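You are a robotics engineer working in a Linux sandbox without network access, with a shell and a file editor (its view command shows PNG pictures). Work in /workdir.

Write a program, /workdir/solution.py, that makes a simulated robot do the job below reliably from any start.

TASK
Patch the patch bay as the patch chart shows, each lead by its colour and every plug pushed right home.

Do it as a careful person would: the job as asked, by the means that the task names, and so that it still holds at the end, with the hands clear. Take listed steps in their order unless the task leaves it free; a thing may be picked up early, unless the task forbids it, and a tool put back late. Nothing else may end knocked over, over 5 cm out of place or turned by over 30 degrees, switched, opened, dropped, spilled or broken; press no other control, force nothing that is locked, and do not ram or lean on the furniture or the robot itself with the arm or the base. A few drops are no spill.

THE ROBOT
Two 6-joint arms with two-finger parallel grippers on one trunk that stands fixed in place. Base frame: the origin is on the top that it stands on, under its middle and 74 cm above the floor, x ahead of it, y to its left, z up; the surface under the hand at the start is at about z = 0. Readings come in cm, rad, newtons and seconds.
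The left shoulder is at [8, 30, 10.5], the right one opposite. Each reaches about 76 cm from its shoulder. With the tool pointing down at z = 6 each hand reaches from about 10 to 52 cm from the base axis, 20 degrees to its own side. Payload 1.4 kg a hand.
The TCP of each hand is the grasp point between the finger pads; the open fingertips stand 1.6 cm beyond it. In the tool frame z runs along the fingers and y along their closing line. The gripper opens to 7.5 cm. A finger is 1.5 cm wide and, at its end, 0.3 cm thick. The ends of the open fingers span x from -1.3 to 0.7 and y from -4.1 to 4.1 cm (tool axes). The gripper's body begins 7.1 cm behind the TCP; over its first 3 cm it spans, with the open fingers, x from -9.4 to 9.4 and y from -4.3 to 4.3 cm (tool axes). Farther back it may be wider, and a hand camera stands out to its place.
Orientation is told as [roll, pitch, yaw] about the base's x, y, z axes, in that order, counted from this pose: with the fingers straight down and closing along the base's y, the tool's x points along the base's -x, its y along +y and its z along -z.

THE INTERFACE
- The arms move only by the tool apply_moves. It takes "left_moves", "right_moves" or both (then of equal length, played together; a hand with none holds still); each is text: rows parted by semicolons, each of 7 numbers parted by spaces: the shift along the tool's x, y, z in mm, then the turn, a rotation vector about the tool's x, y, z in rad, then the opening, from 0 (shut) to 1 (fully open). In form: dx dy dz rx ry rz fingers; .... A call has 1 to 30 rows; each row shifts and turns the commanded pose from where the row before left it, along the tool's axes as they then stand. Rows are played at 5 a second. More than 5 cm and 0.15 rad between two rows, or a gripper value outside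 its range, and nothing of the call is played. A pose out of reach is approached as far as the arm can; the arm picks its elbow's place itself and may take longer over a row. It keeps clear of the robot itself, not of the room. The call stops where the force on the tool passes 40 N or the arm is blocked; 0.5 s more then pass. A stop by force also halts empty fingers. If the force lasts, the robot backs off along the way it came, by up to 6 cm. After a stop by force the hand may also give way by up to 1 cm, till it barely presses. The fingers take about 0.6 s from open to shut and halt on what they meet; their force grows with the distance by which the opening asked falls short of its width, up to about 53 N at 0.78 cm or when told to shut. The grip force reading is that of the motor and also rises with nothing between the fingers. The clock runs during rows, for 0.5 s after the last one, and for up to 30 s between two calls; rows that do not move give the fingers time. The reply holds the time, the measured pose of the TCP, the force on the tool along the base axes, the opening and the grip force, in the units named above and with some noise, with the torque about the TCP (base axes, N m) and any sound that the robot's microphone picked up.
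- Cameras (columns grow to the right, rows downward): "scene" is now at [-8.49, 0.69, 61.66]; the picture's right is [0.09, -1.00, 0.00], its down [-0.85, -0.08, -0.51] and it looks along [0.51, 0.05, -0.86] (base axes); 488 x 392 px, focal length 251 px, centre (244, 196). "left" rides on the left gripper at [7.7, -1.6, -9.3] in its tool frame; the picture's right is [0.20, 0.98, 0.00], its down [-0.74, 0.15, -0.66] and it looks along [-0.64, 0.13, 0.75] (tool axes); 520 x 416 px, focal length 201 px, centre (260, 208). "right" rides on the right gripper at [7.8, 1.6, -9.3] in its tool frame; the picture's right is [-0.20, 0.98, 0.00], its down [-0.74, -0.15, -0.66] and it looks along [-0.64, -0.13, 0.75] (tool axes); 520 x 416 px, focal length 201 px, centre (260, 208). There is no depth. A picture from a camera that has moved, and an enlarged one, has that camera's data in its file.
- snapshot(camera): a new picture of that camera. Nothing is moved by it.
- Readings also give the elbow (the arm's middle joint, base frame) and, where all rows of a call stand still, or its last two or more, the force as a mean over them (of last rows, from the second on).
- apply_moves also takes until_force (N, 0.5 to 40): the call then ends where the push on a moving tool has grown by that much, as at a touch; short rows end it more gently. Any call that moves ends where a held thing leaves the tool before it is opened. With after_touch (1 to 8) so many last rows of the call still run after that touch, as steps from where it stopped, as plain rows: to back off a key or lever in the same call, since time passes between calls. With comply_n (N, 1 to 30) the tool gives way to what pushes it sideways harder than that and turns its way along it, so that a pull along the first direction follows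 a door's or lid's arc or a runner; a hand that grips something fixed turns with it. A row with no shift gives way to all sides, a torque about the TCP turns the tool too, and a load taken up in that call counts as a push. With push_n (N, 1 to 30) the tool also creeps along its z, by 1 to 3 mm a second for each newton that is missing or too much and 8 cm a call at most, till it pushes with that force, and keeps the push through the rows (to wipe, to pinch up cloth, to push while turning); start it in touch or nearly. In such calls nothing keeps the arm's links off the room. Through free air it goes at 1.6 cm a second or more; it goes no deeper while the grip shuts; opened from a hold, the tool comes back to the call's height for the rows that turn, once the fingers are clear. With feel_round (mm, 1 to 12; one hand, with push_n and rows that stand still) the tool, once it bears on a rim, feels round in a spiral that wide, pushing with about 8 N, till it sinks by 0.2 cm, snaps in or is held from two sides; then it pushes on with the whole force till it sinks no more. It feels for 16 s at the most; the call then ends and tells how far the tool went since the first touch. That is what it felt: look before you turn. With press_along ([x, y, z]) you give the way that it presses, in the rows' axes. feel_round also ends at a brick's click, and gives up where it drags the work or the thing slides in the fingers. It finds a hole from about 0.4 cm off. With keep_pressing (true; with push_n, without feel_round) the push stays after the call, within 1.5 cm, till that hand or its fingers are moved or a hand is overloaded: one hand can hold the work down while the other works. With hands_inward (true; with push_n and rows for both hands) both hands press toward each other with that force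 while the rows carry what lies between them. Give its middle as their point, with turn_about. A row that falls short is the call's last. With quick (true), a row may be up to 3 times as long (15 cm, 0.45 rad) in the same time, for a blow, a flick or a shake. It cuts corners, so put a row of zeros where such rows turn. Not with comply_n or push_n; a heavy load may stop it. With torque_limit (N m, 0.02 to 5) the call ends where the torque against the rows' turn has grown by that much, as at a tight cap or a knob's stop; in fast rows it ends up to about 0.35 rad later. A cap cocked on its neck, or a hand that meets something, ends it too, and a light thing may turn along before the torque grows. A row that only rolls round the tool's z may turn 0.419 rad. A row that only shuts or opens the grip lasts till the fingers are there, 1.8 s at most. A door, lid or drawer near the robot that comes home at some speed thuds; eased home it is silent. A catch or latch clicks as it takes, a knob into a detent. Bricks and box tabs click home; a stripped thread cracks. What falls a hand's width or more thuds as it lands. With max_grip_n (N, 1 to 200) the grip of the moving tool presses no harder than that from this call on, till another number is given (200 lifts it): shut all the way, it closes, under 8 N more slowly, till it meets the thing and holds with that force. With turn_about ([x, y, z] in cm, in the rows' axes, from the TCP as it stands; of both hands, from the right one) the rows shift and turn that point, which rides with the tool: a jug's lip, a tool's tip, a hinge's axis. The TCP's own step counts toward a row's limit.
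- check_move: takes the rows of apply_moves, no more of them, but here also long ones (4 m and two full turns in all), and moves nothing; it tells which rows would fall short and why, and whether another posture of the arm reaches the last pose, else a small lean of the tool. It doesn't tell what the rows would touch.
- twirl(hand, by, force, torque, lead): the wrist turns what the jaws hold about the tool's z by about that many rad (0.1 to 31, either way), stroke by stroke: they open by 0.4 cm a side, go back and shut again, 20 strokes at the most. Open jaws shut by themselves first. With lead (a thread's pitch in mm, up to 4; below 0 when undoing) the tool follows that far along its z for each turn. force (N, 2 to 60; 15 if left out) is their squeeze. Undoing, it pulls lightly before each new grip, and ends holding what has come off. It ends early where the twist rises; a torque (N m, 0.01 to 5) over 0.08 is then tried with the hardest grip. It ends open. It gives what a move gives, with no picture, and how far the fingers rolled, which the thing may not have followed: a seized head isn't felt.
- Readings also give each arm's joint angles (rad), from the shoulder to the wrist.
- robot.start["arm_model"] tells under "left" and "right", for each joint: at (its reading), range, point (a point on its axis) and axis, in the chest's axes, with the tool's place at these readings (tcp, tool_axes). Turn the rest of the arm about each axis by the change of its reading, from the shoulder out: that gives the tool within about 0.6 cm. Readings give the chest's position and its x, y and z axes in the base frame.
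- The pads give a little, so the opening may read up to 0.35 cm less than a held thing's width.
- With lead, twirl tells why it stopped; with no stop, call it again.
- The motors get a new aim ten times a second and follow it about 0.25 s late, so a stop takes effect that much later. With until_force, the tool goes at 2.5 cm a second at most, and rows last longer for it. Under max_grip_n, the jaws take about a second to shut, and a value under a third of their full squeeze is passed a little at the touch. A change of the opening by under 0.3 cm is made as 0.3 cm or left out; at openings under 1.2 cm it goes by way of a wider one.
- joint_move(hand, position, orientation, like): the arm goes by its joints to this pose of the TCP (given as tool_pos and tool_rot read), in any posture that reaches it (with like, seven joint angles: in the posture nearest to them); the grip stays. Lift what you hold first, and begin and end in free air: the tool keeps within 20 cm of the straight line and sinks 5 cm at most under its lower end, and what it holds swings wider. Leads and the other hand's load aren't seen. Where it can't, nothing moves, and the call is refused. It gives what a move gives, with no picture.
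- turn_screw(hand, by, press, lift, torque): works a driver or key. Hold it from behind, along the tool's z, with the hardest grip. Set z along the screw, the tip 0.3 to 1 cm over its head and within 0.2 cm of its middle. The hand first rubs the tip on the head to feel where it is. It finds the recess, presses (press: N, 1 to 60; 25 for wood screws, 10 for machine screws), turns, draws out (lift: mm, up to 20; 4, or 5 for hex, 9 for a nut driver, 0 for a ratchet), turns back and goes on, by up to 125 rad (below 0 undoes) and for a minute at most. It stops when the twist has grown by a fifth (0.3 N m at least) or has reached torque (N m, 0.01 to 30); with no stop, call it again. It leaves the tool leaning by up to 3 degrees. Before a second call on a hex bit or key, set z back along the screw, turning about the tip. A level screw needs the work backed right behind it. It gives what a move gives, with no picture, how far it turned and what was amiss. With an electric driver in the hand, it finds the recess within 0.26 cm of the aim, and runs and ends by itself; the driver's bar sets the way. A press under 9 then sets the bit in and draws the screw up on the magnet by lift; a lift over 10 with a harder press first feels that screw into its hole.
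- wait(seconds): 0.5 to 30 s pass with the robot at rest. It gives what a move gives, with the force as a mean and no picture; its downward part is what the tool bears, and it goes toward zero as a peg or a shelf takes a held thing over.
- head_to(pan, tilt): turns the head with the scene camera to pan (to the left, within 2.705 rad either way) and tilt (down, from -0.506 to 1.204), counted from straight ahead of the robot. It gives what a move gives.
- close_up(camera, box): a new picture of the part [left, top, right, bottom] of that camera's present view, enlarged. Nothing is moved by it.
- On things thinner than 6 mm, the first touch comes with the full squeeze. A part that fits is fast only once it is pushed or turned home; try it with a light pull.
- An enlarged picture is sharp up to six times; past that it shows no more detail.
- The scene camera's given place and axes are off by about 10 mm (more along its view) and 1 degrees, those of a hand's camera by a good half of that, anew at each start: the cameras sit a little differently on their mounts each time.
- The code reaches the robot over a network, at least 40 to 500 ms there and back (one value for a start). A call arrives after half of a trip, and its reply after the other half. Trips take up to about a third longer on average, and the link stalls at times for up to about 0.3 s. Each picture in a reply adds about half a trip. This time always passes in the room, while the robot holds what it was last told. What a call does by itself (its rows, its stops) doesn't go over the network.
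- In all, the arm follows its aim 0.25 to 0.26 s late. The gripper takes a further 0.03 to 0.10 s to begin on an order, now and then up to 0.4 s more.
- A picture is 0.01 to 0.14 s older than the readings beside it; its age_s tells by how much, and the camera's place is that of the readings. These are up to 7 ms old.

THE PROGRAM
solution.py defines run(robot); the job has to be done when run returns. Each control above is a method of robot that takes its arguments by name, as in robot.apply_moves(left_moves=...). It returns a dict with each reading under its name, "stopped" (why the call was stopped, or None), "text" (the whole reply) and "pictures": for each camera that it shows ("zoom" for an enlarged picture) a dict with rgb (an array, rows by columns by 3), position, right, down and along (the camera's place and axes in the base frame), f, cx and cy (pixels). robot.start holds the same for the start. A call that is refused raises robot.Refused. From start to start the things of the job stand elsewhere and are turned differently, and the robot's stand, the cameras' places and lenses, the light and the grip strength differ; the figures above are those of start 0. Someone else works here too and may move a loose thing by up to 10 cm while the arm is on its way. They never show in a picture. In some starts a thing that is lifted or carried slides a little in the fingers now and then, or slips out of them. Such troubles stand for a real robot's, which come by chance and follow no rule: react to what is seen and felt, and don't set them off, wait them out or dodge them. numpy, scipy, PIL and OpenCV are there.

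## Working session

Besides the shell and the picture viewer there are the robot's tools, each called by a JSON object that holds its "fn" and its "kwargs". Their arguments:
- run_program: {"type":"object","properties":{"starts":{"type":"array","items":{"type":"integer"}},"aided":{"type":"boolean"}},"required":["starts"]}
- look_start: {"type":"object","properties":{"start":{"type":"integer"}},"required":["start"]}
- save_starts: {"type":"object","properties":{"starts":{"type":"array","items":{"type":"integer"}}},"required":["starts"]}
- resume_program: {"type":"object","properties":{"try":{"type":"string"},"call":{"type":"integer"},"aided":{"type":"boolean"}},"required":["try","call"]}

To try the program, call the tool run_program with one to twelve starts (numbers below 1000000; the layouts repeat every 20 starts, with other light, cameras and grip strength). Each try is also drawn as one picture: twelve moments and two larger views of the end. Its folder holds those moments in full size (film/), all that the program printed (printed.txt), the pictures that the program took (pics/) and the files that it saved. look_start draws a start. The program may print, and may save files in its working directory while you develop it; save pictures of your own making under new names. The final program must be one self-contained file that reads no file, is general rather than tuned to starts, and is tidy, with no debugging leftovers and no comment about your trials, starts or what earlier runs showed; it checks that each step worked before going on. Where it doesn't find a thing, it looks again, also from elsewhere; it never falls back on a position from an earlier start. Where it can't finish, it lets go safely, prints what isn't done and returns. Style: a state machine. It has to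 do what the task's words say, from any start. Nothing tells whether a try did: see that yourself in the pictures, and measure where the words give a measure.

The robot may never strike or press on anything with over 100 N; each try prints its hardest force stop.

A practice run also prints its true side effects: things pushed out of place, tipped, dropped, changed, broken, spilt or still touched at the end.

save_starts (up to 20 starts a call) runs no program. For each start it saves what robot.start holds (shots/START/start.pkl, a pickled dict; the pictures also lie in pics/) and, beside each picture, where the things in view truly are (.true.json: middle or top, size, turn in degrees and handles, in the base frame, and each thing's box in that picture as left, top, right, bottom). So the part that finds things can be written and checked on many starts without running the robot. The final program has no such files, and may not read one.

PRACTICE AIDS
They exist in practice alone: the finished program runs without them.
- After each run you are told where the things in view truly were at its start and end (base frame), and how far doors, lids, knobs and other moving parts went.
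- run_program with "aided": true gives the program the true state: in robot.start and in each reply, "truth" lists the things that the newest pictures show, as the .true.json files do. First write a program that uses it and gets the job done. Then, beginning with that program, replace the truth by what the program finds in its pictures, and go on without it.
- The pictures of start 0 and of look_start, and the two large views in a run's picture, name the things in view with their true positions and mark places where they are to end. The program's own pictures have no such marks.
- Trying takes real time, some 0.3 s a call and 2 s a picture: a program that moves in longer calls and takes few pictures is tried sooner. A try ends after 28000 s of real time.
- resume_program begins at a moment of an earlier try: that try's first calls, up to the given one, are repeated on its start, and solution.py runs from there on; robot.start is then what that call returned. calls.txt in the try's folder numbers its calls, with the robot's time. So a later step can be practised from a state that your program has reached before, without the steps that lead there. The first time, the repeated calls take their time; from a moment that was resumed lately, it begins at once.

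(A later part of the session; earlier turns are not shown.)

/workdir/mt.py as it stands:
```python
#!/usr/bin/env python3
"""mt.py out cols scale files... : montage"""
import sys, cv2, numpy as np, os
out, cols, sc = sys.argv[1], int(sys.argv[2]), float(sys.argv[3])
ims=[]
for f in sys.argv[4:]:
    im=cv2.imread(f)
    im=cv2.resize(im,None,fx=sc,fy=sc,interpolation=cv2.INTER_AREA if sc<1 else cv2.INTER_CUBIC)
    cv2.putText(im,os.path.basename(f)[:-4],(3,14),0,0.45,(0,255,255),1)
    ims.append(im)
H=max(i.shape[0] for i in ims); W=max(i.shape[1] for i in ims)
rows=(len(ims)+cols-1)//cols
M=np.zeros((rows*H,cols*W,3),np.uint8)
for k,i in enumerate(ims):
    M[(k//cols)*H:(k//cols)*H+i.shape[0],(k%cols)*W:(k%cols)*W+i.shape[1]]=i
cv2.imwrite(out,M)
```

```bash
cd /workdir; cat v/t67.out; for s in 108 148 168 128 188 208; do echo "--- $s"; awk '/pic [0-9]+ survey/{p=$2} /^drawn/{print "  drawn pic",p-1,p,$0; next} /^(stretch|SETBACK|NOTE|===== (DRAW|REVISIT|SHIFT|SEARCH|PULL|OFFER))/{print} /pic [0-9]+ (clamp|stretched)/{print}' runs/045_start$s/log.txt | sed -E 's/drawn \[[^]]*\]//; s/ +/ /g' | cut -c1-150; done
```

```text
77
65 [  22.21    1.55   -1.23 -170.19] [ 3.07  4.03 18.79 15.74] [[1.   0.34 0.23 0.06]
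 [0.34 1.   0.57 0.11]
 [0.23 0.57 1.   0.06]
 [0.06 0.11 0.06 1.  ]]
[0, 1, 2, 3, 4, 5, 6, 7, 8, 9, 10, 11, 12, 13, 14, 15, 16, 17, 18, 19]
old 0.944 [0.97 0.97 0.94 0.97 0.97 0.88 0.97 0.94 0.97 1.   0.97 1.   0.97 0.82 0.91 0.97 0.97 0.94 1.   0.97 0.91 0.94 0.91 0.97 0.97 0.94 0.91 0.82 0.97 0.97 0.91 1.   0.88 0.88 0.94 0.91 0.97 0.97 0.97
 0.94]
b 0.935 [0.97 0.97 0.97 0.97 0.97 0.97 0.97 0.97 0.97 0.97 0.97 0.91 0.94 0.91 1.   0.97 0.97 0.94 0.94 0.97 0.94 0.91 0.91 0.91 0.97 0.97 0.85 0.85 0.91 0.94 0.91 0.91 0.82 0.88 0.88 0.79 0.97 0.97 0.97
 0.94]
c 0.938 [0.97 0.97 0.97 0.97 0.97 0.97 0.97 0.94 0.97 1.   0.97 1.   0.94 0.91 0.94 0.97 0.97 0.94 1.   0.91 0.94 0.97 0.91 0.97 0.97 0.97 0.85 0.85 0.91 0.94 0.91 0.88 0.82 0.88 0.85 0.85 0.97 0.94 0.97
 0.94]
--- 108
===== SHIFT red None 35.40
===== OFFER red None 64.40
NOTE gap 1.91
NOTE gap 1.68
NOTE stalled
SETBACK TAKE the left hand doesn't get round the red plug
===== OFFER red None 140.10
===== DRAW red None 169.40
SETBACK DRAW a move was cut short: stopped in row 11 (left hand): the force on the tool passed its limit at 40 N (the readings are from after the stop
===== DRAW red None 187.50
 drawn pic 30 31 7 [6.88 6.45 0. ]
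 drawn pic 32 33 0 [ 6.98 6.9 -0. ]
stretch 6.50 [26.73 -1.26 1.52] [ 0.2 0.54 -0.82] [ 24.67 -17.97 2.52] [23.19 -9.6 1.82] [ 0.1 0.56 -0.82] clear 0.53
 pic 34 clamp
SETBACK STRETCH the right hand hasn't got the red plug: its fingers are 0.0 cm apart
===== DRAW red None 221.80
 drawn pic 35 36 0 [ 6.98 6.9 -0. ]
 drawn pic 37 38 0 [ 6.98 6.9 -0. ]
stretch 6.50 [23.06 3.65 1.57] [-0.21 0.37 -0.91] [ 25.93 -15.14 2.57] [21.68 -7.78 1.87] [-0.21 0.37 -0.91] clear 0.69
 pic 39 clamp
SETBACK STRETCH the right hand hasn't got the red plug: its fingers are 0.0 cm apart
===== DRAW red None 270.60
 drawn pic 40 41 -22 [7.34 3.38 0. ]
 drawn pic 42 43 -30 [7.45 3.66 0. ]
stretch 6.50 [22.07 4.8 1.57] [ 0.21 0.37 -0.91] [ 20.07 -12.42 2.57] [20.07 -3.92 1.87] [ 0. 0.42 -0.91] clear -0.01
 pic 44 clamp
SETBACK STRETCH a move was cut short: stopped in row 14 (right hand): the held thing left the tool; the commanded pose is now the measured one
===== DRAW red None 318.80
 drawn pic 45 46 23 [ 9.71 7.54 -0. ]
SETBACK APPROACH the red plug isn't where it was seen
NOTE recover lay_down something holds the left hand back
===== OFFER red None 400.10
===== DRAW red None 427.80
 drawn pic 58 59 255 [ 0.72 -1.42 -0. ]
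 drawn pic 60 61 255 [ 0.74 -1.55 -0. ]
SETBACK STRETCH the loose plug is too near the other hand
===== DRAW red None 451.90
 drawn pic 62 63 -338 [ 0.35 -4.21 0. ]
 drawn pic 64 65 0 [-1.9 -3.24 -0. ]
SETBACK STRETCH the loose plug is too near the other hand
===== DRAW red None 482.80
 drawn pic 66 67 -345 [ 0.78 -2.76 0. ]
 drawn pic 68 69 -8 [-0.85 -2.46 -0. ]
SETBACK STRETCH the loose plug is too near the other hand
===== DRAW red None 514.40
 drawn pic 70 71 15 [-0.36 -2.74 0. ]
 drawn pic 72 73 22 [-0.42 -3.37 -0. ]
SETBACK STRETCH the loose plug is too near the other hand
--- 148
===== OFFER red None 27.50
===== DRAW red None 58.80
 drawn pic 13 14 68 [2.46 3.14 0. ]
 drawn pic 15 16 68 [1.19 1.63 0. ]
SETBACK STRETCH the loose plug is too near the other hand
===== DRAW red None 79.00
 drawn pic 17 18 -38 [0.31 3.48 0. ]
 drawn pic 19 20 22 [ 0.76 1.92 -0. ]
SETBACK STRETCH the loose plug is too near the other hand
===== DRAW red None 108.30
 drawn pic 21 22 -60 [0.33 3.23 0. ]
 drawn pic 23 24 -8 [0.74 2.54 0. ]
SETBACK STRETCH the loose plug is too near the other hand
===== DRAW red None 136.50
 drawn pic 25 26 315 [-0.23 4.25 0. ]
 drawn pic 27 28 7 [0.5 3.08 0. ]
SETBACK STRETCH the loose plug is too near the other hand
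===== DRAW red None 163.70
 drawn pic 29 30 -60 [0.21 3.34 0. ]
 drawn pic 31 32 0 [0.83 1.91 0. ]
SETBACK STRETCH the loose plug is too near the other hand
===== OFFER red None 222.10
===== DRAW red None 248.10
 drawn pic 43 44 -90 [ 2.42 -3.84 -0. ]
 drawn pic 45 46 -90 [ 2.17 -3.03 0. ]
SETBACK STRETCH the loose plug is too near the other hand
===== DRAW red None 271.20
 drawn pic 47 48 0 [ 2.17 -3.03 0. ]
 drawn pic 49 50 0 [ 1.76 -2.1 -0. ]
SETBACK STRETCH the loose plug is too near the other hand
===== DRAW red None 299.00
 drawn pic 51 52 0 [ 1.76 -2.1 -0. ]
 drawn pic 53 54 -7 [ 1.63 -2.78 -0. ]
SETBACK STRETCH the loose plug is too near the other hand
===== DRAW red None 327.10
 drawn pic 55 56 0 [ 1.63 -2.78 -0. ]
 drawn pic 57 58 -7 [ 1.19 -2.51 0. ]
SETBACK STRETCH the loose plug is too near the other hand
===== DRAW red None 355.40
 drawn pic 59 60 0 [ 1.19 -2.51 0. ]
 drawn pic 61 62 7 [ 1.73 -2.51 0. ]
SETBACK STRETCH the loose plug is too near the other hand
===== OFFER red None 418.60
===== DRAW red None 442.80
 drawn pic 72 73 -83 [ 3.62 -3.6 0. ]
 drawn pic 74 75 -75 [ 3.17 -3.32 0. ]
SETBACK STRETCH the loose plug is too near the other hand
===== DRAW red None 462.80
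 drawn pic 76 77 0 [ 3.17 -3.32 0. ]
 drawn pic 78 79 -7 [ 3.04 -1.75 0. ]
SETBACK STRETCH the loose plug is too near the other hand
===== DRAW red None 493.20
 drawn pic 80 81 0 [ 3.04 -1.75 0. ]
 drawn pic 82 83 -7 [ 2.04 -2.13 0. ]
SETBACK STRETCH the loose plug is too near the other hand
--- 168
===== SHIFT red None 34.50
===== OFFER red None 63.00
===== DRAW red None 94.00
 drawn pic 18 19 -8 [6.37 2.54 0. ]
 drawn pic 20 21 -8 [6.34 2.94 0. ]
stretch 6.50 [20.53 5.51 1.57] [ 0.06 0.42 -0.91] [ 18.02 -12.48 2.57] [18.02 -3.98 1.87] [-0. 0.42 -0.91] clear 1.18
 pic 22 clamp
SETBACK STRETCH the right hand hasn't got the red plug: its fingers are 0.0 cm apart
===== DRAW red None 137.20
 drawn pic 23 24 0 [6.34 2.94 0. ]
 drawn pic 25 26 -30 [ 5.78 -2.44 0. ]
SETBACK STRETCH the loose plug is too near the other hand
===== DRAW red None 173.90
 drawn pic 27 28 30 [ 5.39 2.03 -0. ]
 drawn pic 29 30 15 [6.15 1.35 0. ]
stretch 6.50 [21.89 3.12 1.57] [ 0.13 0.4 -0.91] [ 17.31 -15.47 2.57] [19.51 -7.26 1.87] [-0.04 0.42 -0.91] clear 0.67
 pic 31 clamp
 pic 32 stretched
 drawn pic 33 34 8 [9.36 3.05 0. ]
SETBACK STRETCH the red lead springs back
===== DRAW red None 239.80
 drawn pic 35 36 7 [8.59 3.83 0. ]
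 drawn pic 37 38 7 [8.59 3.83 0. ]
stretch 6.50 [21.51 -1.06 1.57] [-0.21 0.37 -0.91] [ 21.03 -17.95 2.57] [18.83 -9.74 1.87] [-0.11 0.41 -0.91] clear 2.87
 pic 39 clamp
SETBACK STRETCH the right hand hasn't got the red plug: its fingers are 0.0 cm apart
===== DRAW red None 289.10
 drawn pic 40 41 0 [8.91 3.95 0. ]
SETBACK APPROACH the red plug lies where the right hand cannot take it
===== OFFER red None 379.00
===== DRAW red None 409.80
 drawn pic 54 55 0 [-1.75 -2.64 0. ]
 drawn pic 56 57 -15 [-1.8 -2.38 -0. ]
SETBACK STRETCH the loose plug is too near the other hand
===== DRAW red None 436.70
 drawn pic 58 59 38 [ 4.17 -2.86 0. ]
 drawn pic 60 61 15 [ 0.12 -2.56 0. ]
SETBACK STRETCH the loose plug is too near the other hand
===== DRAW red None 469.40
 drawn pic 62 63 22 [ 3.25 -3.08 0. ]
 drawn pic 64 65 22 [ 3.31 -2.97 -0. ]
SETBACK STRETCH the loose plug is too near the other hand
===== DRAW red None 499.80
 drawn pic 66 67 0 [ 2.03 -2.88 0. ]
 drawn pic 68 69 -7 [ 0.76 -2.28 0. ]
SETBACK STRETCH the loose plug is too near the other hand
--- 128
===== SHIFT red None 36.70
===== OFFER red None 67.40
===== DRAW red None 120.90
 drawn pic 23 24 -22 [ 9.83 -2.54 0. ]
===== OFFER red (0 0) 208.70
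--- 188
===== OFFER red None 30.10
===== DRAW red None 64.50
 drawn pic 14 15 -37 [ 7.61 -4.42 0. ]
 drawn pic 16 17 -37 [ 6.74 -4.28 0. ]
stretch 6.50 [ 26.05 -14.81 1.57] [-0.08 -0.25 -0.97] [19.44 3.21 2.57] [19.44 -5.29 1.87] [ 0.09 -0.24 -0.97] clear 1.02
 pic 18 clamp
 pic 19 stretched
 drawn pic 20 21 30 [11.06 -4.28 0. ]
===== OFFER red (1 2) 159.70
--- 208
===== SHIFT red None 28.90
===== OFFER red None 54.20
===== DRAW red None 98.40
 drawn pic 23 24 -30 [10.12 -3.69 0. ]
SETBACK PICK the red plug lies where the right hand cannot take it
===== DRAW red None 130.20
 drawn pic 26 27 -15 [ 7.56 -1.93 0. ]
 drawn pic 28 29 -23 [ 7.74 -2.65 0. ]
stretch 6.50 [17.21 -1.06 1.57] [ 0.18 0.38 -0.91] [ 22.35 -19.45 2.57] [ 22.35 -10.95 1.87] [-0.14 0.4 -0.91] clear 2.46
 pic 30 clamp
 pic 31 stretched
 drawn pic 32 33 -8 [14.17 2.5 0. ]
===== OFFER red (0 0) 218.50
```

```bash
cd /workdir && rm -f v/a.png; a=runs/045_start108; b=runs/045_start168; c=runs/045_start148; python3 mt.py v/a.png 4 0.92 $a/m032_survey.jpg $a/m034_clamp.jpg $a/m037_survey.jpg $a/m039_clamp.jpg $b/m020_survey.jpg $b/m022_clamp.jpg $b/m037_survey.jpg $b/m039_clamp.jpg $c/m014_survey.jpg $c/m016_survey.jpg $c/m045_survey.jpg $b/m056_survey.jpg; grep -A6 "pic 22 clamp" $b/log.txt | cut -c1-140;  grep -A4 "pic 39 clamp" $b/log.txt | cut -c1-140; grep -A4 "pic 34 clamp" $a/log.txt | cut -c1-140;  grep -A4 "pic 39 clamp" $a/log.txt | cut -c1-140; sed -n '/===== DRAW red None 169/,/SETBACK/p' $a/log.txt | cut -c1-140
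```

```text
  pic 22 clamp
  mv 125.5 r [20.4   5.21  2.29] lag [ 0.02  0.04 -1.63] F [ 1  0 10] gap 6.49
  mv 127.0 r [20.47  5.56  2.32] lag [-0.05 -0.31 -1.66] F [ 0 -2  9] gap 0.00
SETBACK STRETCH the right hand hasn't got the red plug: its fingers are 0.0 cm apart
===== RECOVER red None 127.00
  mv 128.0 r [20.45  5.59  2.43] lag [ 0.02 -0.03 -0.11] F [4 4 3] gap 0.00
  mv 129.3 r [20.25  5.56  2.45] lag [ 0.22  0.   -0.13] F [2 2 1] gap 2.50
  pic 39 clamp
  mv 276.0 r [21.67 -1.26  2.24] lag [-0.32 -0.03 -1.5 ] F [ 0 -1  9] gap 6.47
  mv 277.6 r [21.89 -0.8   2.11] lag [-0.54 -0.49 -1.37] F [ 0 -1  6] gap 0.00
SETBACK STRETCH the right hand hasn't got the red plug: its fingers are 0.0 cm apart
===== RECOVER red None 277.60
  pic 34 clamp
  mv 210.4 r [25.99 -1.85  2.47] lag [ 0.55  0.35 -1.81] F [-4 -5 17] gap 6.44 stops so far: 2, the hardest at 40 N
  mv 212.0 r [26.93 -1.48  2.44] lag [-0.39 -0.02 -1.78] F [-3 -4 10] gap 0.00 stops so far: 2, the hardest at 40 N
SETBACK STRETCH the right hand hasn't got the red plug: its fingers are 0.0 cm apart
===== RECOVER red None 212.00
  pic 39 clamp
  mv 257.7 r [23.21  3.39  2.27] lag [-0.29  0.03 -1.6 ] F [2 1 7] gap 6.47 stops so far: 2, the hardest at 40 N
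  mv 259.2 r [23.9   4.11  2.19] lag [-0.98 -0.69 -1.52] F [-1 -1  5] gap 0.00 stops so far: 2, the hardest at 40 N
SETBACK STRETCH the right hand hasn't got the red plug: its fingers are 0.0 cm apart
===== RECOVER red None 259.20
===== DRAW red None 169.40
draw [ 19.83 -18.52  33.52] -70 [20.    9.35  7.74] -90 [ 0.   -0.71 -0.71] likely [20.  -9.   0.7] False
  mv 175.1 l [19.66  5.74 19.16] lag [ 1.02 -0.19  0.44] F [ 0  2 -4] gap 1.40 stops so far: 1, the hardest at 40 N
  mv 177.7 l [20.27 -4.09 25.21] lag [-0.05 -0.01 -0.23] F [ 0  2 -3] gap 1.36 stops so far: 1, the hardest at 40 N
  mv 180.2 l [ 20.01 -13.79  30.74] lag [-0.11 -0.05 -0.33] F [ 0  4 -5] gap 1.36 stops so far: 1, the hardest at 40 N
  mv 182.0 l [ 20.06 -18.72  33.65] lag [-0.31 -0.02 -0.51] F [-1  5 -5] gap 1.36 stops so far: 1, the hardest at 40 N
  mv 185.3 l [ 19.83 -18.93  33.39] lag [-0.    0.41  0.13] F [ 0  1 -1] gap 1.36 stops so far: 2, the hardest at 40 N stopped in row 11 (le
SETBACK DRAW a move was cut short: stopped in row 11 (left hand): the force on the tool passed its limit at 40 N (the readings are from afte
```

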